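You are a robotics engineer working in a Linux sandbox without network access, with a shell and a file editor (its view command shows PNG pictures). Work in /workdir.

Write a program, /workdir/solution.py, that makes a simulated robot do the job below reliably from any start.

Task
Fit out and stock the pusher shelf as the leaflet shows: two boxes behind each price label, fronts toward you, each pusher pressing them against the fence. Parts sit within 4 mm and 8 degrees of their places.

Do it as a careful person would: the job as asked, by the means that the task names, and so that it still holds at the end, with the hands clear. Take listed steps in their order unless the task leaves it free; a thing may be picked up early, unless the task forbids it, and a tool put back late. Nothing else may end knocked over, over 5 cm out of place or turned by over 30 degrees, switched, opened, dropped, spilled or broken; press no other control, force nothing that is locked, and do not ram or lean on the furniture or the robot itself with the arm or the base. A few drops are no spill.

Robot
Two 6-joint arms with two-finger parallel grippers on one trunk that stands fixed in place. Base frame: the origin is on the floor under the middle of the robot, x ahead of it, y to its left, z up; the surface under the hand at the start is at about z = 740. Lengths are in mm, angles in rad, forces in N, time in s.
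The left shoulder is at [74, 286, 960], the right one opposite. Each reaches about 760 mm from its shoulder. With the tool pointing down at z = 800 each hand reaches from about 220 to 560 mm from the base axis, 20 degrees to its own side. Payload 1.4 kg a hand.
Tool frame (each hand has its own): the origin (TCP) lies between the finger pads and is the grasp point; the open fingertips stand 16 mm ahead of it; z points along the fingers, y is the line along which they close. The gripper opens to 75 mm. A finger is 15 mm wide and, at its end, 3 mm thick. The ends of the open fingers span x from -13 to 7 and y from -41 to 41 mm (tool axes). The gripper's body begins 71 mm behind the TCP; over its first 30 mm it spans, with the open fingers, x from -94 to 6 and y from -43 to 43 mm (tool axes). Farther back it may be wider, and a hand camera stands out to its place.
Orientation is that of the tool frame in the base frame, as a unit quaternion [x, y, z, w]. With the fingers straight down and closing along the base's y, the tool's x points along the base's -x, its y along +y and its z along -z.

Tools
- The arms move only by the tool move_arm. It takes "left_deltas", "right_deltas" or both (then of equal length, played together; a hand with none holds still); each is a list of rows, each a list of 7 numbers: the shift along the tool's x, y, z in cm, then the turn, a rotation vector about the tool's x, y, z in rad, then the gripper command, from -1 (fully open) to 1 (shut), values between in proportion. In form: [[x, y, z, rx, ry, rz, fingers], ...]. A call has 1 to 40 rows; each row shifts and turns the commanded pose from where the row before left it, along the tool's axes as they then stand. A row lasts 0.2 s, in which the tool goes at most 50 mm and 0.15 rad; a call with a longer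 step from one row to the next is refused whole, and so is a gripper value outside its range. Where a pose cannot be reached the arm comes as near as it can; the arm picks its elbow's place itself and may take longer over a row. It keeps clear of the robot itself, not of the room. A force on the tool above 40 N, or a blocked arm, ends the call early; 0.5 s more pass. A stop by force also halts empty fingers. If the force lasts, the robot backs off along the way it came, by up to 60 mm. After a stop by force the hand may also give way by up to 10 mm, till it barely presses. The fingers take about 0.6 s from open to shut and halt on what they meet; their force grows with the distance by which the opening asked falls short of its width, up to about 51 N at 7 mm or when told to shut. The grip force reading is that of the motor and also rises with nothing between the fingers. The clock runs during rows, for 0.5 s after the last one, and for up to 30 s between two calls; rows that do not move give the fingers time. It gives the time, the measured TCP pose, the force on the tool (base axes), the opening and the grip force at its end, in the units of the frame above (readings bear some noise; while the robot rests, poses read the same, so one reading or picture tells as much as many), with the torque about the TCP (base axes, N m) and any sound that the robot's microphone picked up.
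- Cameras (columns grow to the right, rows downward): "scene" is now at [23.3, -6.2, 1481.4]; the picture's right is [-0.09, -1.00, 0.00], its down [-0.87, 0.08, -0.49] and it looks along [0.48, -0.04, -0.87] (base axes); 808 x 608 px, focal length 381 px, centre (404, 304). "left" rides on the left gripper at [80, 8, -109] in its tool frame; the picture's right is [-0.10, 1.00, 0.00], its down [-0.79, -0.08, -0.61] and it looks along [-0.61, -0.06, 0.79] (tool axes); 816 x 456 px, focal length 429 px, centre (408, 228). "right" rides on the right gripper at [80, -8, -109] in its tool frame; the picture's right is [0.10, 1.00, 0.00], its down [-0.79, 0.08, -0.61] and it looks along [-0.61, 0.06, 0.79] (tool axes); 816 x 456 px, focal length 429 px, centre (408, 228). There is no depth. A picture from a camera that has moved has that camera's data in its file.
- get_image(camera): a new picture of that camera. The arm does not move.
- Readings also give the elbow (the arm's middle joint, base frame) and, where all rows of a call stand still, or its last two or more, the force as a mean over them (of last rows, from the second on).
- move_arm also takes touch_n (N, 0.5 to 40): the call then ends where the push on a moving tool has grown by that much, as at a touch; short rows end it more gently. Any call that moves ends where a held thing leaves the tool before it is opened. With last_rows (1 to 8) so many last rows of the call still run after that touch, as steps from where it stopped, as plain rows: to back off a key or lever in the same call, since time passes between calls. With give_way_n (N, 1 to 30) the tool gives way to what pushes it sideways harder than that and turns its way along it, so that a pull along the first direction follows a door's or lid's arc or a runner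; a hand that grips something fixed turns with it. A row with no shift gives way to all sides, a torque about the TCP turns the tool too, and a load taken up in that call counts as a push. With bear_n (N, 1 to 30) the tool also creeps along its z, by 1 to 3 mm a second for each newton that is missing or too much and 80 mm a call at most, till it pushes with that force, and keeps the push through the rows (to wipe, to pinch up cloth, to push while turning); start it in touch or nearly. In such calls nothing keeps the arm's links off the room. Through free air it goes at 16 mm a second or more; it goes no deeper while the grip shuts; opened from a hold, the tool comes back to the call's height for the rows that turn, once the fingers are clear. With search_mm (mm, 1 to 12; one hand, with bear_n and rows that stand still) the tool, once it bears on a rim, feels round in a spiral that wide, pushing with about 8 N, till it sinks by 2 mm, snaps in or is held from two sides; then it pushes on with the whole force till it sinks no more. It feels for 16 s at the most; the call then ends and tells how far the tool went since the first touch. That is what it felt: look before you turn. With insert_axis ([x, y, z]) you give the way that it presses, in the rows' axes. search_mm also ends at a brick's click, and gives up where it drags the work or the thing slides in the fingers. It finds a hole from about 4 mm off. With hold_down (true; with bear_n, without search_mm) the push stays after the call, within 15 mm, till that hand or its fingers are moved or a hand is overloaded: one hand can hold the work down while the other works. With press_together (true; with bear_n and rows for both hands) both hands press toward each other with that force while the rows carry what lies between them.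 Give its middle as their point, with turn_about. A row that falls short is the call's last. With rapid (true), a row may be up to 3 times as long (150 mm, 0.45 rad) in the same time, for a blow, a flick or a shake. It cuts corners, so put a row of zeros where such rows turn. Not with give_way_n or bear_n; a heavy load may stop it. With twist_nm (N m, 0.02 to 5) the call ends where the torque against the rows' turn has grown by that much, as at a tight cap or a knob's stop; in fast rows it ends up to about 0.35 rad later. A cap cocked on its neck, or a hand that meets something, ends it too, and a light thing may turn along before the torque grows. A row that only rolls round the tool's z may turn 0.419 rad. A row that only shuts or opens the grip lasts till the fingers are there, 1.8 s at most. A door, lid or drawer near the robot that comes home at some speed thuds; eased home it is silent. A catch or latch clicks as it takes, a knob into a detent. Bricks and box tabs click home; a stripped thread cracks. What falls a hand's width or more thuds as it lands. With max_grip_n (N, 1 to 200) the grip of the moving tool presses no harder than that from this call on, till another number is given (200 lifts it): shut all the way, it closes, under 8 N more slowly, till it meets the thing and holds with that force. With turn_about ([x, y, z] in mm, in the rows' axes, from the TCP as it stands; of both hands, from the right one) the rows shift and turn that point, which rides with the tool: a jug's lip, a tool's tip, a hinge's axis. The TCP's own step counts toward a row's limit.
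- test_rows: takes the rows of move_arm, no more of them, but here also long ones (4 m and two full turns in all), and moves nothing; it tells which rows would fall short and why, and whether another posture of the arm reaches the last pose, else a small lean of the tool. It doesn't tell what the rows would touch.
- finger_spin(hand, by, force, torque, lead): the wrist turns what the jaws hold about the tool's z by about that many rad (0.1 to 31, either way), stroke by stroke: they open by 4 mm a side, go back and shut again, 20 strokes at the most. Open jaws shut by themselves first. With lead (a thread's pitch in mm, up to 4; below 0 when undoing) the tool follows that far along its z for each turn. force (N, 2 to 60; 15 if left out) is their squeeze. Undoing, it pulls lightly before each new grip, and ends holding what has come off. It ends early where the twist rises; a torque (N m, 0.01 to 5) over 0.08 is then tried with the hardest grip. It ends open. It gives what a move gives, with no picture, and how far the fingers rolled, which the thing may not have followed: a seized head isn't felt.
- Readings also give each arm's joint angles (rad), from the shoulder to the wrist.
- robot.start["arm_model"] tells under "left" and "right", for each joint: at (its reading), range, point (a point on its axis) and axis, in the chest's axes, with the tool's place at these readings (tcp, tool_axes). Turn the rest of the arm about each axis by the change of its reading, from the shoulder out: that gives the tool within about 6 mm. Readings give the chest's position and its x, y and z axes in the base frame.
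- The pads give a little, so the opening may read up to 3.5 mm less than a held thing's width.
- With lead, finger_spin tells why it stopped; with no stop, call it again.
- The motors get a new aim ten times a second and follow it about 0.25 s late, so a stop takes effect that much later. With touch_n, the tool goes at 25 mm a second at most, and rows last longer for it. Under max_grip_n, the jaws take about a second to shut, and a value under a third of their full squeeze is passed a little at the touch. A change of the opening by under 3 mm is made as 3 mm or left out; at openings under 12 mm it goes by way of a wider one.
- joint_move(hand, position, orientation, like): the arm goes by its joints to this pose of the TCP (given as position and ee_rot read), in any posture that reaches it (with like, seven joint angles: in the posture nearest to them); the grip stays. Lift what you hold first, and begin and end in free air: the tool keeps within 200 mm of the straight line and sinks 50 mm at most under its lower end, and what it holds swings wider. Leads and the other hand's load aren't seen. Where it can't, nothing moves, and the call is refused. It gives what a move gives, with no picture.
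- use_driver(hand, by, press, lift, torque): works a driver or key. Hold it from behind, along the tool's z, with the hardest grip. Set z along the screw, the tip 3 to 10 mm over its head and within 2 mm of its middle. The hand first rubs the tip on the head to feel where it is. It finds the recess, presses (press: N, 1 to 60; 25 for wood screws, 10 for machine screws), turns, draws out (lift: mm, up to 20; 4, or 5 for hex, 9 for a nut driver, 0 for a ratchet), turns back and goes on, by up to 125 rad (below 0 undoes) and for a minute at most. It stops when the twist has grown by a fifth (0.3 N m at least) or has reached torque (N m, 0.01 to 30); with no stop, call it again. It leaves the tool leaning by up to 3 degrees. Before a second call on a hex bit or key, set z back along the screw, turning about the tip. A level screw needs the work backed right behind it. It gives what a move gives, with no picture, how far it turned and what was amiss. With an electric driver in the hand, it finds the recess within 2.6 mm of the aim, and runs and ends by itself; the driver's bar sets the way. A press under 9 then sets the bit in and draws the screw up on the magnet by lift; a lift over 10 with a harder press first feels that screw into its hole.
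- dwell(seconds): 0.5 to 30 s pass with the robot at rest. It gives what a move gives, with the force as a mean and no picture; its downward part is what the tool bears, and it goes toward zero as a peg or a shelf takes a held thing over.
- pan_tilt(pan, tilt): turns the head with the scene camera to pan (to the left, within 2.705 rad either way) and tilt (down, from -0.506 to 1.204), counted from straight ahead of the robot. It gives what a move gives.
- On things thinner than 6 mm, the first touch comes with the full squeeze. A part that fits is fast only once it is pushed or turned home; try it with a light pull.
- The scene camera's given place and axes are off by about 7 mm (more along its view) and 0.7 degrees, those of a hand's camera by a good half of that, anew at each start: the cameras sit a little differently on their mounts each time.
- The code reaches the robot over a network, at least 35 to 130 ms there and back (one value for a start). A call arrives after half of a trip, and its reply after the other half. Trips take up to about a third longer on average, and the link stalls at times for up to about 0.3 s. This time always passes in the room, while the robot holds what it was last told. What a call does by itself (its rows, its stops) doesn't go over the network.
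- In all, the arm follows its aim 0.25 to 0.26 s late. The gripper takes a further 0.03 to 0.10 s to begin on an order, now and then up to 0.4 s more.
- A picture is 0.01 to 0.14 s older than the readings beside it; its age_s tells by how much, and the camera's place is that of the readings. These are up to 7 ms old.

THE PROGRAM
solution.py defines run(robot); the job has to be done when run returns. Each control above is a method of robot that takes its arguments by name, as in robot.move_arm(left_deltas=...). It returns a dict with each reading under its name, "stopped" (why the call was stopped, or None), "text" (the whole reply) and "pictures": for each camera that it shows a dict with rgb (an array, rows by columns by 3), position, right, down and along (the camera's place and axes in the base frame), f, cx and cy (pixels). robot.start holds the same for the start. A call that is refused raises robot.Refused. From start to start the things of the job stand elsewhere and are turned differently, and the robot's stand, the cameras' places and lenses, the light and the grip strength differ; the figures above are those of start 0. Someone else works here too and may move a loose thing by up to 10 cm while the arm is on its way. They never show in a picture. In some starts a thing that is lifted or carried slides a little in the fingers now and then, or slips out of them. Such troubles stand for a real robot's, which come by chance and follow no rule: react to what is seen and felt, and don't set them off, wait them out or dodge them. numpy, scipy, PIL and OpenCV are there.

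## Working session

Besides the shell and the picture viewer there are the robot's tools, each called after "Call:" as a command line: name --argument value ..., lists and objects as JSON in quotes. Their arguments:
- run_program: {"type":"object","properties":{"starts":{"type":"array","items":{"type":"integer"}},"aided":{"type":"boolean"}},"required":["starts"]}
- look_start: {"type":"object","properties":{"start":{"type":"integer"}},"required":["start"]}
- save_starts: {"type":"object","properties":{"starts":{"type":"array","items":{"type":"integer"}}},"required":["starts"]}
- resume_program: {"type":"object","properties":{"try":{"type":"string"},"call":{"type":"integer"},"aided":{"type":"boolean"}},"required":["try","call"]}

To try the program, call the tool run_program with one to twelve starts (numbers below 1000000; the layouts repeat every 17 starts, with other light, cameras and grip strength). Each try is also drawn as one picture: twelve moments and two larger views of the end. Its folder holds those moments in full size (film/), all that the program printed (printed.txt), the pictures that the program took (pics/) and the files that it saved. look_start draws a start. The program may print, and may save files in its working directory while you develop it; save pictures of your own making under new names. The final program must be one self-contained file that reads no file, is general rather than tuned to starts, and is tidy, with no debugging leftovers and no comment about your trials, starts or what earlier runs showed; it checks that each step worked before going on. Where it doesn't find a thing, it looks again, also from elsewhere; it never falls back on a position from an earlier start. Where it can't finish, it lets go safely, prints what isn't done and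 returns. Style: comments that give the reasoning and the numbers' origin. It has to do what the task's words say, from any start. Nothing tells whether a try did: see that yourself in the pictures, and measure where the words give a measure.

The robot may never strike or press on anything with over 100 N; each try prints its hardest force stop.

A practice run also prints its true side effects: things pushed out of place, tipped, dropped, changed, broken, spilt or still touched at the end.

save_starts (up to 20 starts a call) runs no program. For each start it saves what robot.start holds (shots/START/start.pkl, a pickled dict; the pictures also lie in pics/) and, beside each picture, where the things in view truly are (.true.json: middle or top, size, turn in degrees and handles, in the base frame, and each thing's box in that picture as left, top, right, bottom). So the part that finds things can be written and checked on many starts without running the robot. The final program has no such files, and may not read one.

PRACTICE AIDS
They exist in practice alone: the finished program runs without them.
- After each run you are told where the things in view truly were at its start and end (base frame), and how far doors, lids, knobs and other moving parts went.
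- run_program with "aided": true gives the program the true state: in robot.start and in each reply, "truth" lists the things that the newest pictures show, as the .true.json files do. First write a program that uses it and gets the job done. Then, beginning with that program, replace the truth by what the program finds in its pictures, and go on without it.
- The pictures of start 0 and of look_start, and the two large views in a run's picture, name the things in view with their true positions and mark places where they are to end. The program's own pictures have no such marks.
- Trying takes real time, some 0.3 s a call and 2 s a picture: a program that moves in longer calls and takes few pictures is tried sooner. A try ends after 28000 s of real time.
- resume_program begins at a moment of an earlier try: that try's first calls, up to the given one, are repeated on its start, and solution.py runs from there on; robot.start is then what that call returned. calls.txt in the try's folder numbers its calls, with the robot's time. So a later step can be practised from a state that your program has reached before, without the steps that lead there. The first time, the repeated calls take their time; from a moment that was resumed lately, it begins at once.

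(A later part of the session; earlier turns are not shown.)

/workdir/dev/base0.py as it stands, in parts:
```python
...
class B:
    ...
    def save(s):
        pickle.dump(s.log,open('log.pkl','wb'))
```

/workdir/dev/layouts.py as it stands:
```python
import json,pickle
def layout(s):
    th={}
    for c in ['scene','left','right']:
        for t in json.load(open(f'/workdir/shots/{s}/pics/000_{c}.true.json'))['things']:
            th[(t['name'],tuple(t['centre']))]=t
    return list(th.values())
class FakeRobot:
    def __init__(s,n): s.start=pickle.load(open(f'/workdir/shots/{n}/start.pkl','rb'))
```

View /workdir/runs/054_start214/pics/440_scene.png

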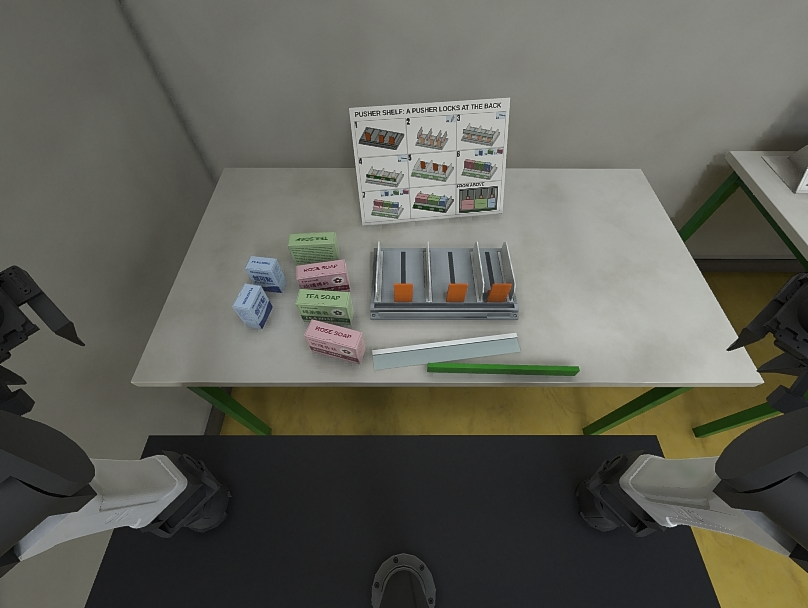

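```bash
cd /workdir; grep -n -B0 -A0 get_image runs/054_start214/calls.txt | sed -n 35,80p | tr '\n' ';'; ls runs/054_start214/pics | grep png | tr '\n' ' '; ls dev; cat dev/log.py; cat dev/build.sh
```

```text
71:71 152.4 s get_image;--;74:74 155.7 s get_image;--;80:80 164.2 s get_image;--;83:83 167.9 s get_image;--;86:86 173.9 s get_image;--;89:89 177.0 s get_image;--;92:92 179.8 s get_image;--;95:95 182.5 s get_image;--;100:100 191.2 s get_image;--;103:103 193.5 s get_image;--;108:108 198.3 s get_image;--;114:114 212.6 s get_image;--;128:128 235.3 s get_image;--;131:131 242.6 s get_image;--;135:135 257.4 s get_image;--;138:138 259.9 s get_image;--;147:147 268.2 s get_image;--;154:154 282.9 s get_image;--;167:167 302.0 s get_image;--;170:170 308.9 s get_image;--;174:174 323.4 s get_image;--;178:178 327.1 s get_image;--;186:186 334.5 s get_image;--;000_left.png 000_right.png 000_scene.png 008_scene.png 015_left.png 016_left.png 021_left.png 026_left.png 032_left.png 037_left.png 045_right.png 046_right.png 050_right.png 055_right.png 059_right.png 063_right.png 067_scene.png 071_left.png 074_left.png 079_left.png 083_left.png 088_left.png 091_left.png 098_right.png 102_right.png 105_right.png 109_right.png 112_right.png 115_right.png 121_right.png 124_right.png 129_right.png 137_right.png 152_right.png 156_scene.png 161_right.png 164_right.png 173_right.png 181_right.png 195_right.png 198_scene.png 202_right.png 207_right.png 215_right.png 222_right.png 238_right.png 241_scene.png 245_right.png 248_right.png 258_right.png 265_right.png 281_right.png 285_scene.png 289_right.png 292_right.png 303_right.png 310_scene.png 313_right.png 316_right.png 320_right.png 324_right.png 327_right.png 332_left.png 337_right.png 343_left.png 349_right.png 353_right.png 358_left.png 364_right.png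 371_left.png 376_right.png 382_scene.png 385_right.png 390_left.png 395_right.png 401_left.png 407_right.png 411_right.png 417_left.png 422_right.png 427_left.png 433_right.png 440_scene.png 443_right.png 448_left.png 453_right.png 459_left.png 464_right.png 467_right.png 472_left.png 479_right.png 484_left.png 489_right.png aided.py
ba.py
ba1.py
ba2.py
ba3.py
ba4.py
ba5.py
ba6.py
bak.sh
base0.py
base1.py
build.sh
closed.py
collect.py
data.py
dbg.py
drop.py
e1.py
e2.py
e3.py
e4.py
e5.py
ed.py
facedata.py
faces.pkl
faces.py
facetest.py
far.py
feet.py
feet2.py
findtest.py
flip.py
gives.py
gives2.py
goals.py
groove.py
groove2.py
groove3.py
heldtest.py
inhand0.py
ins.py
kin.py
layouts.py
lib.py
lint.py
lock.py
lockmargin.py
log.py
looks.py
margin.py
mont.py
pecks.py
pics.sh
pinch.py
plan.py
plansim.py
ps.sh
range.sh
relcfg.py
relneg.py
relprobe.py
relprobe2.py
relprobe3.py
reltest.py
seat0.py
shove2.py
shove3.py
shoves.py
sidetest.py
slants.py
slides.sh
stance.py
vis0.py
zoom.py

# ---- logging for practice runs
LOG = open("log.txt", "w", buffering=1)
LOOKS = open("looks.pkl", "wb")
def note(*a):
    if a[0] == "   bias": SPY.bias_pic = SPY.pics
    if a[0] == "   found" and a[2] > 0.5: return
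    print(f"[{SPY.calls} {SPY.clock:.0f}]", *[np.round(x, 2) if isinstance(x, (float, np.ndarray)) else x for x in a], file=LOG)

class Spy:
    """Counts calls and keeps the last truth."""
    def __init__(s, robot):
        s.robot, s.start, s.Refused = robot, robot.start, robot.Refused
        s.pics = s.bias_pic = 0
        s.calls, s.clock, s.truth, s.frame = 0, 0, robot.start.get("truth"), None
    def __getattr__(s, name):
        def call(**k):
            r = getattr(s.robot, name)(**k)
            s.calls += 1; s.clock = r.get("clock", s.clock)
            if name == "get_image": s.truth = r.get("truth"); s.pics += 1
            said = [l for l in r["text"].split("\n") if l and not l.startswith(("left_", "right_", "chest", "head", "clock", "left joints", "right joints", "stops so far"))]
            if name != "get_image" and (said or r["stopped"]): note("   SAID", r["stopped"], said)
            return r
        return call

def true_of(thing, beyond=0):
    c = [t for t in SPY.truth or [] if KINDS.get(t["name"]) == thing.item]
    if not c: return None
    T = SPY.frame @ thing.T
    mid = put(T, (thing.shape.low + thing.shape.high) / 2)
    t = min(c, key=lambda t: np.linalg.norm(np.array(t["centre"]) - mid))
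    yaw = t["yaw"] + (90 if thing.kind == "divider" else 0) - yaw_of(T) / DEG
    yaw = (yaw + 180) % 360 - 180 if thing.kind not in ("divider", "fence") and thing.inspected else (yaw + 90) % 180 - 90
    tilt = np.degrees(np.arccos(min(1, T[2, 2]))); d = (np.array(t['centre']) - mid) @ T[:3, :3]
    if max(np.abs(d).max(), abs(yaw)) < beyond: return None
    return f"true-est {d.round(1)} dyaw {yaw:.1f} tilt {t['tilt']} (est {tilt:.0f})"

def keep(view, world, flip):
    Image.fromarray(overlay(view, world.things, k=1, flip=flip)).save(f"o{SPY.calls:04d}.jpg", quality=88)

_sight = Worker.sight
def sight(self, arm, wanted=None, reach=9):
    x0 = arm.T
    w = self.world; before = [(t.kind, t.T, t.home, t.inspected) for t in w.things]; state = {k: v for k, v in arm.__dict__.items() if k not in ("robot", "held", "mishaps", "likeness")}
    view = _sight(self, arm, wanted, reach)
    pickle.dump(dict(call=SPY.calls, pic=SPY.pics, before=before, after=[t.T for t in w.things], arm=state, T=view.T, C=view.C, truth=SPY.truth, frame=SPY.frame, reach=reach, bias_pic=SPY.bias_pic,
                     wanted=w.things.index(wanted) if wanted else None, held=w.things.index(arm.held) if arm.held else None), LOOKS); LOOKS.flush()
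    t = wanted or arm.held
    note("  look", arm.name[0], " ".join(f"{k.kind[:2]}{m:.2f}/{c}" for k, (m, c) in view.found.items() if c > 15), "corr", tw(inv(x0) @ arm.T), true_of(t) if t else "", f"w={arm.opening}")
    keep(view, self.world, True)
    return view
Worker.sight = sight

_survey = Job.survey
def survey(self):
    view = _survey(self)
    w = self.world
    if SPY.truth:
        if SPY.frame is None:
            # rigid map from my world frame to the true one, from the parts
            A = np.array([t.T[:2, 3] for t in w.parts]); tr = true_things(SPY.truth)
            B = np.array([min((u for u in tr if u.kind == t.kind), key=lambda u: np.linalg.norm(u.T[:2, 3] - t.T[:2, 3])).T[:2, 3] for t in w.parts])
            a, b = A - A.mean(0), B - B.mean(0); yaw = np.arctan2((a[:, 0] * b[:, 1] - a[:, 1] * b[:, 0]).sum(), (a * b).sum())
            S = shift(*B.mean(0)) @ turn(2, yaw) @ shift(*-A.mean(0)) @ w.shelf.T
            S = standing(round((S[0, 3] - 6) / 50) * 50 + 6, round(S[1, 3] / 50) * 50, 0)
            SPY.frame = S @ inv(w.shelf.T); note("shelf", show(w.shelf.T), show(S))
        for t in SPY.truth:
            if t.get("tilt", 0) > 3 and t["name"] != "leaflet": note("TILTED", t)
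        for t in w.parts:
            s = true_of(t, 4)
            if s: note("  OFF", t.kind, t.home, s)
    note("survey: pushers", [round(w.travel(k), 1) for k in LANES], "missing", w.missing())
    keep(view, w, False)
    return view
Job.survey = survey

_run = run
def run(robot):
    global SPY
    SPY = Spy(robot); t0 = time.time()
    try:
        _run(SPY)
    finally:
        print("real", round(time.time() - t0), "cpu", round(time.process_time()), "calls", SPY.calls)

_work_note = note
def dump(job, name):
    w = job.world
    d = dict(arms=[{k: v for k, v in a.__dict__.items() if k not in ("robot", "held", "mishaps", "likeness")} for a in job.arms],
             shelf=w.shelf.T, leaflet=w.leaflet.T, pushers={k: p.T for k, p in w.pushers.items()}, ground=w.ground,
             parts=[(t.kind, t.T, t.home, t.inspected) for t in w.parts], frame=SPY.frame)
    pickle.dump(d, open(name, "wb"))
_survey2 = Job.survey
def survey2(self):
    view = _survey2(self)
    dump(self, f"s{SPY.calls:04d}.pkl")
    return view
Job.survey = survey2

import faulthandler, resource
FAULT = open("fault.txt", "w"); faulthandler.enable(FAULT)
_survey3 = Job.survey
def survey3(self):
    note("   rss", resource.getrusage(resource.RUSAGE_SELF).ru_maxrss // 1024)
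    return _survey3(self)
Job.survey = survey3
#!/bin/bash
# usage: build.sh [extra files]  -> solution.py ; always refreshes dev/lib.py
cd /workdir
cat src/[a-z]_*.py > dev/lib.py
if [ -n "$1" ]; then cat dev/lib.py dev/dbg.py "$@" > solution.py; else grep -v '^ *note(' dev/lib.py > solution.py; fi
python3 -m py_compile solution.py && rm -rf __pycache__
```

```bash
cd /workdir; grep -H "slipped" runs/*/printed.txt | sed 's/runs\///; s/\/printed.txt//' | awk -F: '{print $1, $2, $3}' | column -t | head -70; ls runs | wc -l; cat dev/drop.py; cat dev/dbg.py; cat dev/data.py; cat dev/stance.py | head -40
```

```text
256

# ---- lets the strip go at a random moment of its carry, again and again
import random
DROPS, WHAT = 6, ("strip",)
def truth_of(job, item):
    job.park(job.arms); job.robot.get_image(camera="scene")
    return [(t["centre"], t["yaw"], t["tilt"]) for t in SPY.truth or [] if KINDS.get(t["name"]) == item]

class Done(Exception): pass
_seat = Worker.seat_part
def seat_part(self, arm, stop):
    global DROPS
    if arm.held.kind in WHAT:
        if DROPS == 0:
            print("fine"); self.put_back(arm); raise Done
        DROPS -= 1
        if DROPS % 3:
            T = shift(random.uniform(-5, 1), random.uniform(-6, 6), random.uniform(19, 40)) @ stop.T
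            self.glide(arm, arm.tool_for(T))
        else:
            p = Planner([arm], arm.held, self.world.solids(without=arm.held), self.world.ground)
            for _ in range(3000):
                S = standing(random.uniform(self.world.shelf.T[0, 3] - 170, 600), random.uniform(-300, 300), random.uniform(0, 6.3))
                T = shift(z=12) @ S @ turn(0, random.choice((-32, 32)) * DEG)
                if p.others.gap(S, own_points("fallen strip") * [1, 2, 1], WIDE) > -1 and put(S, own_points("strip"))[:, 0].min() > self.world.shelf.T[0, 3] - 185 and arm.room(arm.tool_for(T)) > 0.2 and p.access(arm, arm.tool_for(T), RISE, 30) < np.inf: break
            else: T = shift(-60, 0, 10) @ stop.T @ turn(0, -32 * DEG)
            self.go(arm, arm.tool_for(shift(z=40) @ T)); self.glide(arm, arm.tool_for(T))
        print("drop at", SPY.calls, DROPS % 3)
        held, arm.held = arm.held, None
        arm.open_to(30); arm.move(arm.T @ shift(z=-30)); arm.held = held; arm.open_to(0); arm.play(arm.still(3))
    return _seat(self, arm, stop)
Worker.seat_part = seat_part
_stand = Worker.rescue
def rescue(self, thing):
    print("  up", SPY.calls, thing.kind[:2], show(thing.T)[[0, 1, 2, 5]].round(), truth_of(self, thing.item))
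    return _stand(self, thing)
Worker.rescue = rescue
_stages = Job.stages_left
Job.stages_left = lambda self: [s for s in _stages(self) if "divider 1" not in s] if self.world else []
_attempt = Job.attempt
FAILS = [0]
def attempt(self, name, action):
    ok = _attempt(self, name, action)
    if name != "looking round":
        FAILS[0] = 0 if ok else FAILS[0] + 1
        self.tries.clear()
        if FAILS[0] > 3 or SPY.calls > 1200: print("given up", truth_of(self, WHAT[0])); raise Done
    return ok
Job.attempt = attempt
_run2 = run
def run(robot):
    with contextlib.suppress(Done): _run2(robot)


# ================================================================== development aids
import pickle, time
from PIL import Image
np.set_printoptions(precision=2, suppress=True, linewidth=200)
KINDS = {"shelf divider": "divider", "front fence": "fence", "price strip": "strip", "rose soap box": "rose",
         "tea soap box": "tea", "plaster box": "plaster"}

def overlay(view, used, things=None, k=2, flip=False, hidden=False):
    rgb = view.rgb.copy()
    if hidden:
        rgb[view.hidden] //= 2
    im = cv2.resize(rgb, None, fx=k, fy=k, interpolation=cv2.INTER_CUBIC)
    for t in used:
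        uv = view.edges(t, things or used, 4)[2]
        for u, v in uv:
            cv2.circle(im, (int(round(((u + .5) * k - .5) * 16)), int(round(((v + .5) * k - .5) * 16))), 10, (255, 0, 0), -1, cv2.LINE_AA, 4)
    return im[::-1, ::-1].copy() if flip else im

def true_things(truth):
    out = []
    for t in truth:
        if t["name"] in KINDS:
            kind = KINDS[t["name"]]
            yaw = (t["yaw"] + (90 if kind == "divider" else 0)) * DEG
            out.append(Thing(kind, standing(*t["centre"][:2], yaw, t["foot_top_z"][0])))
    return out

def true_shelf(truth):
    for t in truth:
        for name, y in zip(("left pusher", "middle pusher", "right pusher"), (100, -26, -126)):
            if t["name"] == name:
                return standing(t["centre"][0] - t["now"], t["centre"][1] - y, 0)

def show(T):
    return np.r_[T[:3, 3], Rotation.from_matrix(T[:3, :3]).as_euler("xyz", degrees=True)].round(1)

def tw(T):
    v = untwist(T)
    return np.r_[v[:3], v[3:] / DEG].round(2)


def true_leaflet(truth, shelf):
    for t in truth:
        if t["name"] == "leaflet":
            return Thing("leaflet", standing(*t["centre"][:2], t["yaw"] * DEG))
    return Thing("leaflet", shelf.T @ standing(315, 0, -np.pi / 2, 0))
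import sys,pickle,glob,json,re
sys.path.insert(0,'/workdir/dev')
exec(open('/workdir/dev/lib.py').read()+open('/workdir/dev/dbg.py').read())
from layouts import *
from mont import mont
SH={0:(456,-50),1:(506,100),2:(406,50),3:(456,-50),4:(456,0),5:(506,50),6:(456,-100),7:(506,0),8:(406,-50),9:(406,0),10:(506,-100),11:(506,50),12:(406,0),13:(356,-50),14:(456,100),15:(406,50),16:(506,0)}
def note(*a): pass
def picture(path):
    d=json.load(open(path[:-4]+'.json')); d['rgb']=np.array(Image.open(path).convert('RGB')); return d
def sets():
    for d in sorted(glob.glob('/workdir/runs/*')):
        if int(d.split('/')[-1][:3])<12: continue
        f=sorted(glob.glob(d+'/pics/*_scene.png'),key=lambda p:int(p.split('/')[-1].split('_')[0]))
        if len(f)>1:
            s=int(d.split('start')[1]); yield s,d,picture(f[1])
def truth_world(s):
    tr=layout(s%17); shelf=Thing('shelf',standing(*SH[s%17],0))
    return shelf,[Thing('pusher',shelf.T@shift(PUSHER_X,y)) for y in LANES.values()],true_things(tr)
def load_world(path):
    d=pickle.load(open(path,'rb')); w=World.__new__(World)
    w.shelf,w.leaflet,w.ground=Thing('shelf',d['shelf']),Thing('leaflet',d['leaflet']),d['ground']
    w.pushers={k:Thing('pusher',T) for k,T in d['pushers'].items()}; w.parts=[]
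    for kind,T,home,fk in d['parts']:
        t=Thing(kind,T); t.home,t.inspected=home,fk; w.parts.append(t)
    return w,d
def surveys(run):
    """(call, state file, picture file) of each survey of a run"""
    return [(int(s[-8:-4]),s,p) for s,p in zip(sorted(glob.glob(run+'/s[0-9]*.pkl')),sorted(glob.glob(run+'/pics/*_scene.png'),key=lambda p:int(p.split('/')[-1].split('_')[0]))[1:])]

class Replay:
    def __init__(s,n): s.start=FakeRobot(n).start; s.pic=None
    def get_image(s,camera): return {'pictures':{camera:s.pic}}
def load_arms(d,n):
    r=Replay(n%17); arms=[Arm(r,k) for k in SIDE]
    for a,st in zip(arms,d['arms']): a.__dict__.update({k:v for k,v in st.items() if k!='mishaps'})
    return r,arms
exec(open('/workdir/dev/feet.py').read().split("if __name__")[0])
def cases(pattern):
    for run in sorted(glob.glob(pattern)):
        pics=sorted([p for p in glob.glob(run+'/pics/*.png') if not p.split('/')[-1].startswith('000')],key=lambda p:int(p.split('/')[-1].split('_')[0]))
        for l in looks(run):
            if l['wanted'] is None or not l['before'][l['wanted']][0].endswith('strip') or l['reach']!=25 or l['before'][l['wanted']][2]: continue
            things=[Thing(b[0],T) for b,T in zip(l['before'],l['after'])]
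            v=View(picture(pics[l['pic']-1])); v.T=l['T']; v.C=l['C']
            v.hidden=v.cover([put(v.T@inv(l['arm']['mount']@twist(l['arm']['x'][18:])),s) for s in hand_solids(l['arm']['opening'])[:8]],4)
            yield run,l,v,things[l['wanted']],things
if __name__=='__main__':
  for run,l,v,t,things in cases(sys.argv[1]):
    shelf=things[0]; others=[u for u in things if u is not t]
    seat=shelf.T@standing(RIB_X,0,-np.pi/2,FLOOR)
    if np.linalg.norm((t.T-seat)[:2,3])>70: continue
    tr=[(u['centre'],u['tilt']) for u in l['truth'] or [] if KINDS.get(u['name'])=='strip']
    flat=standing(*t.T[:2,3],yaw_of(t.T))
    out=[]
    for kind,T,mm in [("strip",flat,25),("fallen strip",flat,25)]+[("strip",seat@shift(z=(a+b)/2)@turn(1,(a-b)/328),12) for a,b in itertools.product((0,17),repeat=2)]:
        r=Thing(kind,T); m,c=locate(v,r,others+[r],mm,mm/5)
        d=(inv(seat)@r.T)
        out.append(f"{m:.2f}/{c:3d}({d[0,3]:3.0f},{d[1,3]:3.0f})")
    print(run[-9:],l['call'],*out,tr)bash: column: command not found
```

```bash
cd /workdir; sed -n 225,275p runs/054_start214/calls.txt | tr '\n' ';'; python3 - <<'E'
from PIL import Image
ims=[Image.open(f'runs/054_start214/pics/{n}.png').convert('RGB') for n in ('289_right','292_right','303_right','313_right','316_right','320_right')]
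W=Image.new('RGB',(816*2,456*3))
for k,im in enumerate(ims): W.paste(im,((k%2)*816,(k//2)*456))
W.save('pics/f214.png')
E
```

```text
225 392.6 s move_arm;226 392.6 s get_image;227 394.4 s move_arm;228 397.9 s move_arm;229 398.8 s move_arm;230 399.8 s move_arm;231 400.6 s move_arm;232 401.4 s move_arm;233 401.4 s get_image;234 403.6 s move_arm;235 404.4 s move_arm;236 405.2 s move_arm;237 406.6 s move_arm;238 408.2 s move_arm;239 410.0 s move_arm;240 411.0 s move_arm;241 412.2 s move_arm;242 413.8 s move_arm;243 416.4 s move_arm;244 417.2 s move_arm;245 418.0 s move_arm;246 420.1 s move_arm;247 420.9 s move_arm;248 421.0 s get_image;249 426.9 s move_arm;250 427.7 s move_arm;251 428.6 s move_arm;252 428.6 s get_image;253 435.8 s move_arm;254 440.7 s move_arm;255 441.5 s move_arm;256 441.6 s get_image;257 443.8 s move_arm;258 444.6 s move_arm;259 444.7 s get_image;260 446.6 s move_arm;261 447.4 s move_arm;262 448.6 s move_arm;263 449.4 s move_arm;264 450.2 s move_arm;265 451.0 s move_arm;266 451.8 s move_arm;267 453.2 s move_arm;268 454.2 s move_arm;269 454.3 s get_image;270 456.0 s move_arm;271 456.4 s move_arm;272 457.6 s move_arm;273 458.6 s move_arm;274 463.6 s move_arm;275 464.4 s move_arm;
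```

View /workdir/pics/f214.png

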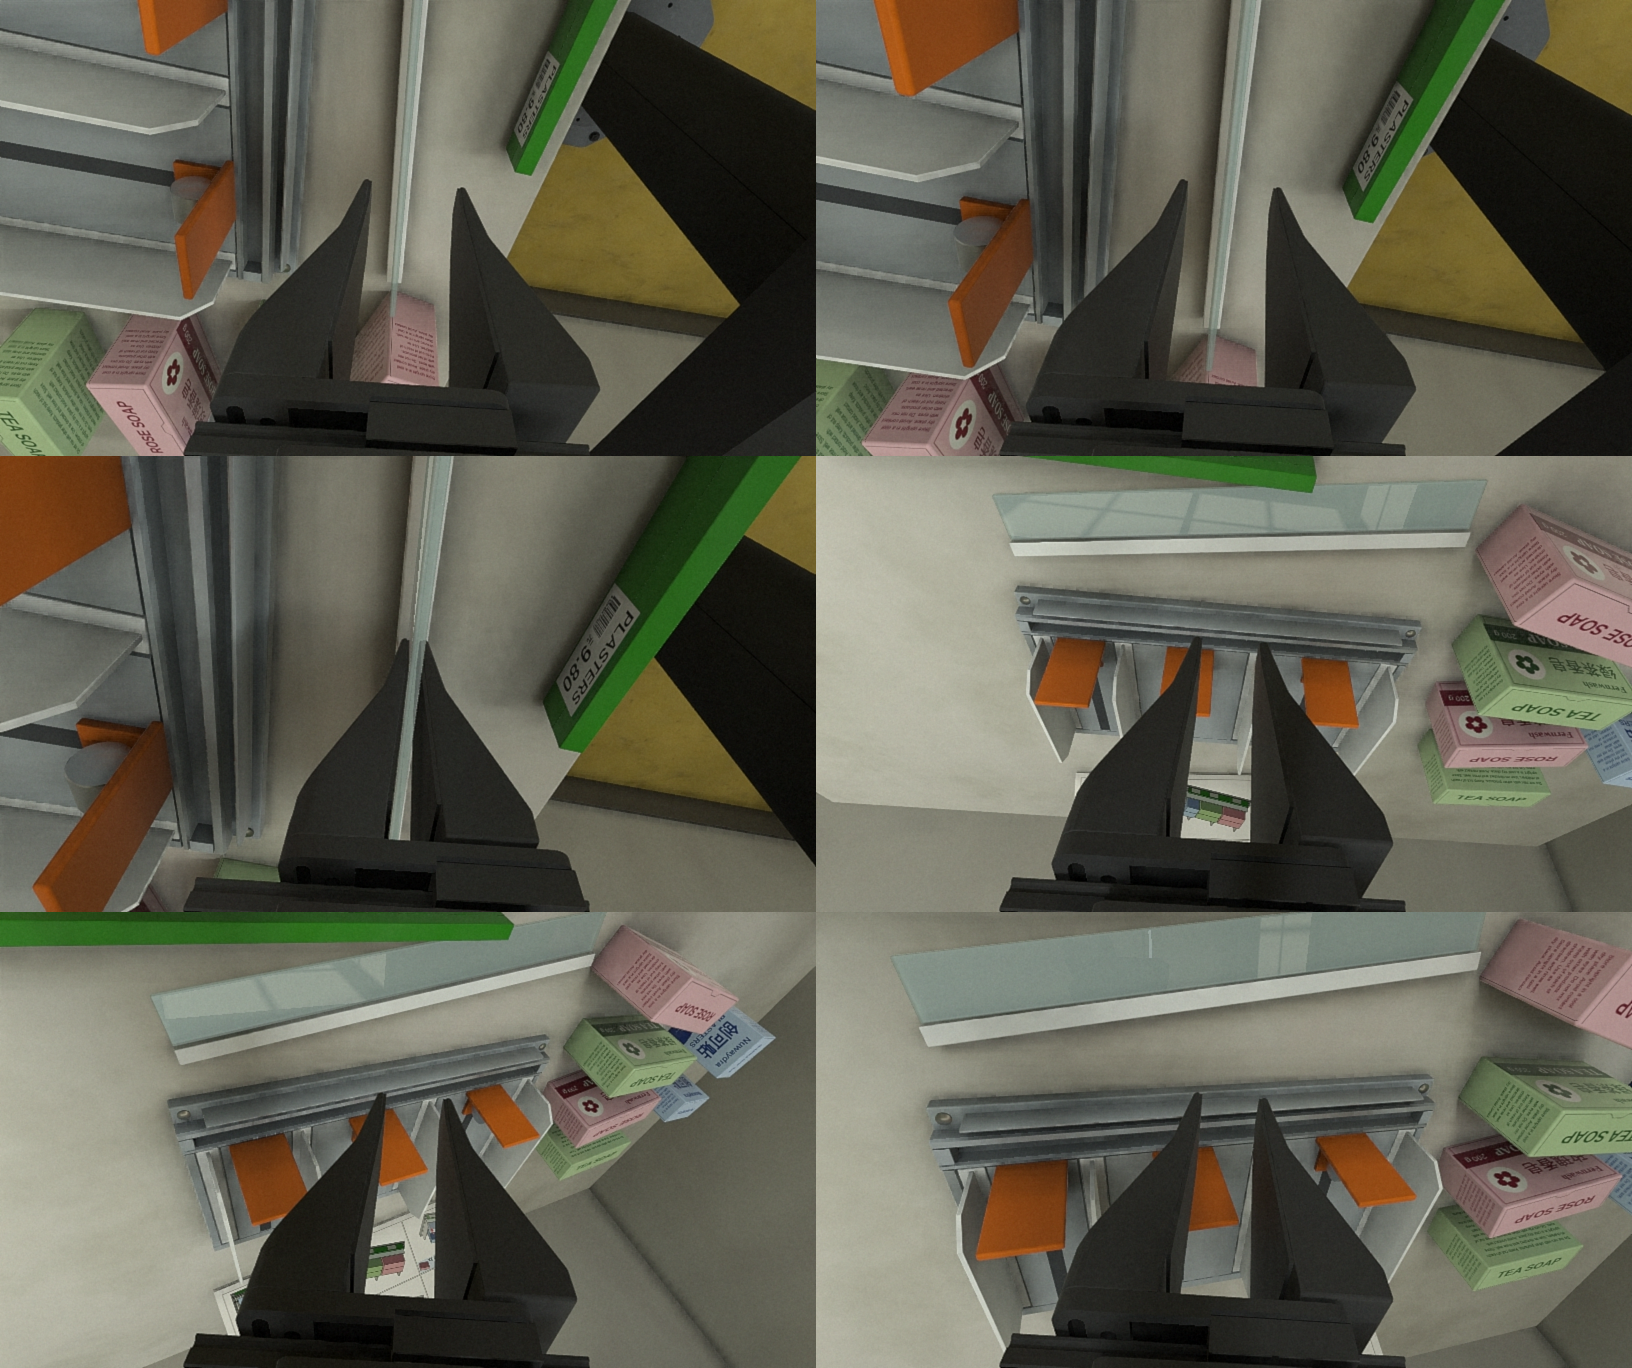

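```bash
cd /workdir; grep -H "slipped" runs/*/printed.txt | sed 's/runs\///; s/\/printed.txt//; s/has slipped.*//' | tr '\n' ';'; echo; grep -L "The shelf is fitted" runs/04*/printed.txt runs/05*/printed.txt | tr '\n' ' '; cat dev/layouts.py | head -40; cat dev/findtest.py
```

```text
022_start45:front rose box: the rose ;022_start54:back rose box: the rose ;023_start61:front plaster box: the plaster ;023_start71:front plaster box: the plaster ;024_start78:front tea box: the tea ;024_start78:back tea box: the tea ;024_start83:price strip: the strip ;024_start85:price strip: the strip ;025_start90:price strip: the strip ;025_start96:front tea box: the tea ;025_start96:back tea box: the tea ;025_start98:price strip: the strip ;025_start98:price strip: the strip ;025_start98:price strip: the strip ;026_start96:fence: the fence ;027_start101:back tea box: the tea ;027_start107:fence: the fence ;037_start119:price strip: the strip ;037_start125:back rose box: the rose ;038_start0:price strip: the strip ;038_start0:price strip: the strip ;038_start0:price strip: the strip ;038_start0:price strip: the strip ;038_start13:price strip: the strip ;038_start2:price strip: the strip ;038_start2:price strip: the strip ;038_start2:price strip: the strip ;038_start2:price strip: the strip ;038_start7:price strip: the strip ;039_start1:price strip: the strip ;039_start1:price strip: the strip ;039_start1:price strip: the strip ;039_start1:price strip: the strip ;039_start1:price strip: the strip ;039_start1:price strip: the strip ;039_start13:price strip: the strip ;039_start13:price strip: the strip ;039_start13:price strip: the strip ;039_start13:price strip: the strip ;039_start13:price strip: the strip ;039_start13:price strip: the strip ;039_start2:price strip: the strip ;039_start6:price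 strip: the strip ;039_start7:price strip: the strip ;039_start7:price strip: the strip ;039_start7:price strip: the fallen strip ;039_start7:price strip: the strip ;039_start7:price strip: the strip ;039_start7:price strip: the strip ;039_start9:price strip: the strip ;039_start9:price strip: the strip ;039_start9:price strip: the strip ;039_start9:price strip: the strip ;039_start9:price strip: the strip ;039_start9:price strip: the strip ;040_start13:price strip: the strip ;040_start13:price strip: the strip ;040_start13:price strip: the strip ;040_start13:price strip: the strip ;040_start13:price strip: the strip ;040_start13:price strip: the strip ;040_start14:price strip: the strip ;040_start14:price strip: the strip ;040_start14:price strip: the strip ;040_start14:price strip: the strip ;040_start14:price strip: the strip ;040_start14:price strip: the strip ;040_start2:price strip: the strip ;040_start2:price strip: the strip ;040_start2:price strip: the strip ;040_start2:price strip: the strip ;040_start2:price strip: the strip ;040_start6:price strip: the strip ;040_start6:price strip: the strip ;040_start6:price strip: the strip ;040_start6:price strip: the strip ;040_start7:price strip: the strip ;040_start9:price strip: the strip ;040_start9:price strip: the strip ;040_start9:price strip: the strip ;040_start9:price strip: the strip ;040_start9:price strip: the strip ;040_start9:price strip: the strip ;040_start9:price strip: the fallen strip ;042_start126:front tea box: the tea ;042_start127:front tea box: the tea ;042_start135:price strip: the strip ;044_start145:fence: the fence ;045_start159:fence: the fence ;049_start182:back rose box: the rose ;049_start194:back rose box: the rose ;049_start197:front tea box: the tea ;054_start214:fence: the fence ;
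runs/040_start13/printed.txt runs/040_start14/printed.txt runs/040_start2/printed.txt runs/040_start6/printed.txt runs/040_start7/printed.txt runs/040_start9/printed.txt runs/041_start10/printed.txt runs/041_start14/printed.txt runs/041_start2/printed.txt runs/041_start4/printed.txt runs/041_start8/printed.txt runs/042_start126/printed.txt runs/042_start129/printed.txt runs/042_start130/printed.txt runs/044_start145/printed.txt runs/047_start181/printed.txt runs/048_start181/printed.txt runs/050_start181/printed.txt runs/051_start181/printed.txt runs/052_start181/printed.txt runs/053_start181/printed.txt runs/054_start214/printed.txt import json,pickle
def layout(s):
    th={}
    for c in ['scene','left','right']:
        for t in json.load(open(f'/workdir/shots/{s}/pics/000_{c}.true.json'))['things']:
            th[(t['name'],tuple(t['centre']))]=t
    return list(th.values())
class FakeRobot:
    def __init__(s,n): s.start=pickle.load(open(f'/workdir/shots/{n}/start.pkl','rb'))
exec(open('/workdir/dev/data.py').read())
R=[]
def note(*a): R.append(a[2])
sel=list(sets())[-30:]
if len(sys.argv)>1: sel=sel[int(sys.argv[1])::2]
for s,d,pic in sel:
    t0=time.time(); R.clear()
    r=FakeRobot(s%17); arms=[Arm(r,n) for n in SIDE]
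    for a in arms: a.q=PARK
    v=View(pic); v.hidden=v.cover(STAND[:1]+[s for a in arms for s in a.solids()],3); f=Finder(v)
    shelf,ps,parts=truth_world(s)
    try: w=World(f); w.survey(f)
    except Trouble as e: print(s,e); continue
    F=shelf.T@inv(w.shelf.T); out=[]; worst=0
    for t in w.parts:
        u=min([u for u in parts if u.kind==t.kind],key=lambda u:np.linalg.norm(u.T[:3,3]-t.T[:3,3])); e=show(inv(u.T)@F@t.T)
        worst=max(worst,abs(e[:2]).max())
        if abs(e[:2]).max()>8 or abs((e[5]+90)%180-90)>2.5: out.append(f'{t.kind[:2]} {e[[0,1,5]]}')
    extra=[round(f.search(k,w.things,lambda p:w.within(p,-260,320,640))[0],2) for k in ('divider','tea','fence')]
    print(s,round(time.time()-t0,1),'shelf',show(inv(shelf.T)@w.shelf.T)[[0,1,5]],'min',round(min(R),2),'extra',np.array(extra),'worst',worst,w.missing(),out,flush=True)
```

```bash
cd /workdir; grep -h "bias opening" runs/046_*/log.txt | awk '{print $NF}' | sort -n | uniq -c | tr '\n' ';'; echo; cat dev/ed.py; cat dev/feet.py | head -30; ls runs/*/looks.pkl | wc -l; grep -n "strip" src/*.py | grep -v "note(" | cut -c1-170
```

```text
     24 2.0;     13 2.1;     16 2.2;      4 2.3;      2 3.2;      8 3.4;      3 3.5;      1 10.0;      3 10.1;      3 10.2;      5 10.3;      3 10.4;      1 38.6;      2 38.7;     14 38.8;     15 38.9;     11 39.0;      4 41.7;     29 41.8;     17 41.9;      2 42.2;      1 42.4;      3 42.5;      2 42.7;      1 42.8;      1 42.9;      1 45.6;      1 46.1;      1 46.2;      1 46.9;      1 64.2;      1 64.3;      2 64.4;      1 64.5;
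def sub(p,old,new,count=1):
    p='/workdir/src/'+p; s=open(p).read(); assert s.count(old)>=1,(p,old[:60]); open(p,'w').write(s.replace(old,new,count))
def between(p,a,b,new):
    p='/workdir/src/'+p; s=open(p).read(); i=s.index(a); j=s.index(b,i) if b else len(s); open(p,'w').write(s[:i]+new+s[j:])
exec(open('/workdir/dev/data.py').read())
def looks(run):
    f=open(run+'/looks.pkl','rb'); L=[]
    try:
        while 1: L.append(pickle.load(f))
    except EOFError: pass
    return L
def cases(pattern):
    for run in sorted(glob.glob(pattern)):
        pics=sorted([p for p in glob.glob(run+'/pics/*.png') if not p.split('/')[-1].startswith('000')],key=lambda p:int(p.split('/')[-1].split('_')[0]))
        for l in looks(run):
            if l['wanted'] is None or not l['before'][l['wanted']][0].startswith('fallen'): continue
            things=[Thing(b[0],T) for b,T in zip(l['before'],l['after'])]
            v=View(picture(pics[l['pic']-1])); v.T=l['T']
            v.hidden=v.cover([put(v.T@inv(l['arm']['mount']@twist(l['arm']['x'][18:])),s) for s in hand_solids(l['arm']['opening'])[:8]],4)
            yield run,l['call'],v,things[l['wanted']],things
if __name__=='__main__':
    tiles=[]
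    for run,call,v,t,things in cases('runs/034_*'):
        long,half,top=t.shape.high; eye=put(inv(t.T),v.T[:3,3]); side=np.sign(eye[1])
        x=np.arange(-60,60,0.75)*-side; z=np.arange(44,-2,-0.75)
        P=put(t.T,block(x,[side*half],z)); im=sample(v.image,v.pixels(P)).reshape(len(x),len(z),3).transpose(1,0,2)
        im=np.clip(im*1.4,0,255).astype(np.uint8).copy()
        cv2.putText(im,f"{run[-2:]} {call} {abs(eye[1]-side*half)/np.linalg.norm(eye):.2f}",(0,9),0,0.3,(255,255,0))
        tiles.append(im)
    tiles=tiles[::max(1,len(tiles)//96)][:112]
    while len(tiles)%8: tiles.append(tiles[0]*0)
    Image.fromarray(np.vstack([np.hstack(tiles[k:k+8]) for k in range(0,len(tiles),8)])).save('/tmp/a.png')
136
src/a_geometry.py:3:The leaflet's steps: four dividers, the fence, the price strip, the pushers back until they lock,
src/b_shapes.py:96:    "strip": Shape([slab(328, 10.8, (0, 30))]),
src/b_shapes.py:101:    "fallen strip": Shape([slab(328, 30, (0, 10.8))]),
src/b_shapes.py:110:SEATS = {"divider": (12, 6.5, 1, 5.5), "fence": (12, 6.5, 1, 2.8), "strip": (17, 7.5, -1, 3.2),
src/e_planning.py:159:# offsets along the thing, and the height of the TCP. Fence and strip are taken high, so that the
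src/e_planning.py:165:    "strip": [(0, 10.8, range(0, 100, 15), 30)],
src/e_planning.py:166:    "fallen strip": [(0, 30, (30, 45, 60), 18.5)],
src/e_planning.py:430:                    and (thing.item == "strip" or all(map(self.tipping, ends)))
src/e_planning.py:439:    """Where a hand may hold a fallen strip out to the other: above the pushers, midway between the
src/e_planning.py:449:                       "strip": (RIB_X, (-90,), -5)}[kind]
src/f_finding.py:5:KIT = {"strip": 1, "rose": 2, "tea": 2, "plaster": 2, "fence": 1, "divider": 4}    # plainest first
src/f_finding.py:12:         "rose": (0.19, 0.1), "tea": (-0.155, -0.21), "plaster": (-0.13, 0.17), "strip": (-0.7, -0.88)}
src/f_finding.py:170:    if thing.kind == "fallen strip":
src/f_finding.py:185:        stripes = np.linalg.norm(np.diff(np.log(colours + 3).reshape(-1, len(z), 3), axis=0), axis=2).mean(0)
src/f_finding.py:187:        return -side if (stripes > stripes.max() / 2).sum() > 13 else side
src/f_finding.py:188:    if thing.kind == "strip":
src/f_finding.py:312:    def check_stance(self, view, strip):
src/f_finding.py:313:        """A dropped strip may lie flat, which looks much the same from above, or have caught on its rib.
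src/f_finding.py:315:        others, seat = [t for t in self.things if t is not strip], self.shelf.T @ standing(RIB_X, 0, -np.pi / 2, FLOOR)
src/f_finding.py:316:        rivals = [Thing(kind, standing(*strip.T[:2, 3], yaw_of(strip.T))) for kind in ("strip", "fallen strip")]
src/f_finding.py:317:        if np.linalg.norm((strip.T - seat)[:2, 3]) < 60:
src/f_finding.py:318:            rivals += [Thing("strip", T) for T in perches("strip", seat)]
src/f_finding.py:321:            if match > 0.48 and match * count > 1.1 * np.prod(view.found[strip]):
src/f_finding.py:323:                strip.become(rival.kind, rival.T)
src/f_finding.py:324:                view.found[strip] = match, count
src/g_job.py:7:MASS = {"divider": 0.06, "fence": 0.1, "strip": 0.06, "rose": 0.1, "tea": 0.1, "plaster": 0.05}
src/g_job.py:158:            if thing.item == "strip":
src/g_job.py:322:        # the readings do. The strip would fall off its rib, so it has to be in with both.
src/g_job.py:420:        """Hold the fallen strip out to the other hand, which takes it by its thickness and sets it down upright."""
src/g_job.py:422:        strip, taker = giver.held, self.arms[giver.side > 0]
src/g_job.py:423:        upright = strip.T @ shift(0, strip.shape.low[1], strip.shape.high[2] / 2) @ turn(0, -np.pi / 2)
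src/g_job.py:425:        grips = [g for g in grips_for("strip") if abs(g.T[0, 3] - inv(giver.grip)[0, 3]) > 80]
src/g_job.py:427:        check(costs.min() < np.inf, "the other hand can't reach the strip")
src/g_job.py:441:            strip.become("strip", taker.T @ inv(grip.T))
src/g_job.py:445:        check(taken, "the other hand missed the strip")
src/g_job.py:446:        taker.hold(strip, inv(grip.T), grip.release)
src/g_job.py:452:        check(thing.item == "strip" or thing.kind != thing.item, f"no {thing.item} is within reach")
src/g_job.py:455:        if thing.kind == "fallen strip" and (leg := planner.first_leg(goals, np.inf)):
src/g_job.py:569:                  fitting("fence", {"fence": 0}), fitting("strip", {"price strip": 0}), locks, *rows, releases]
```

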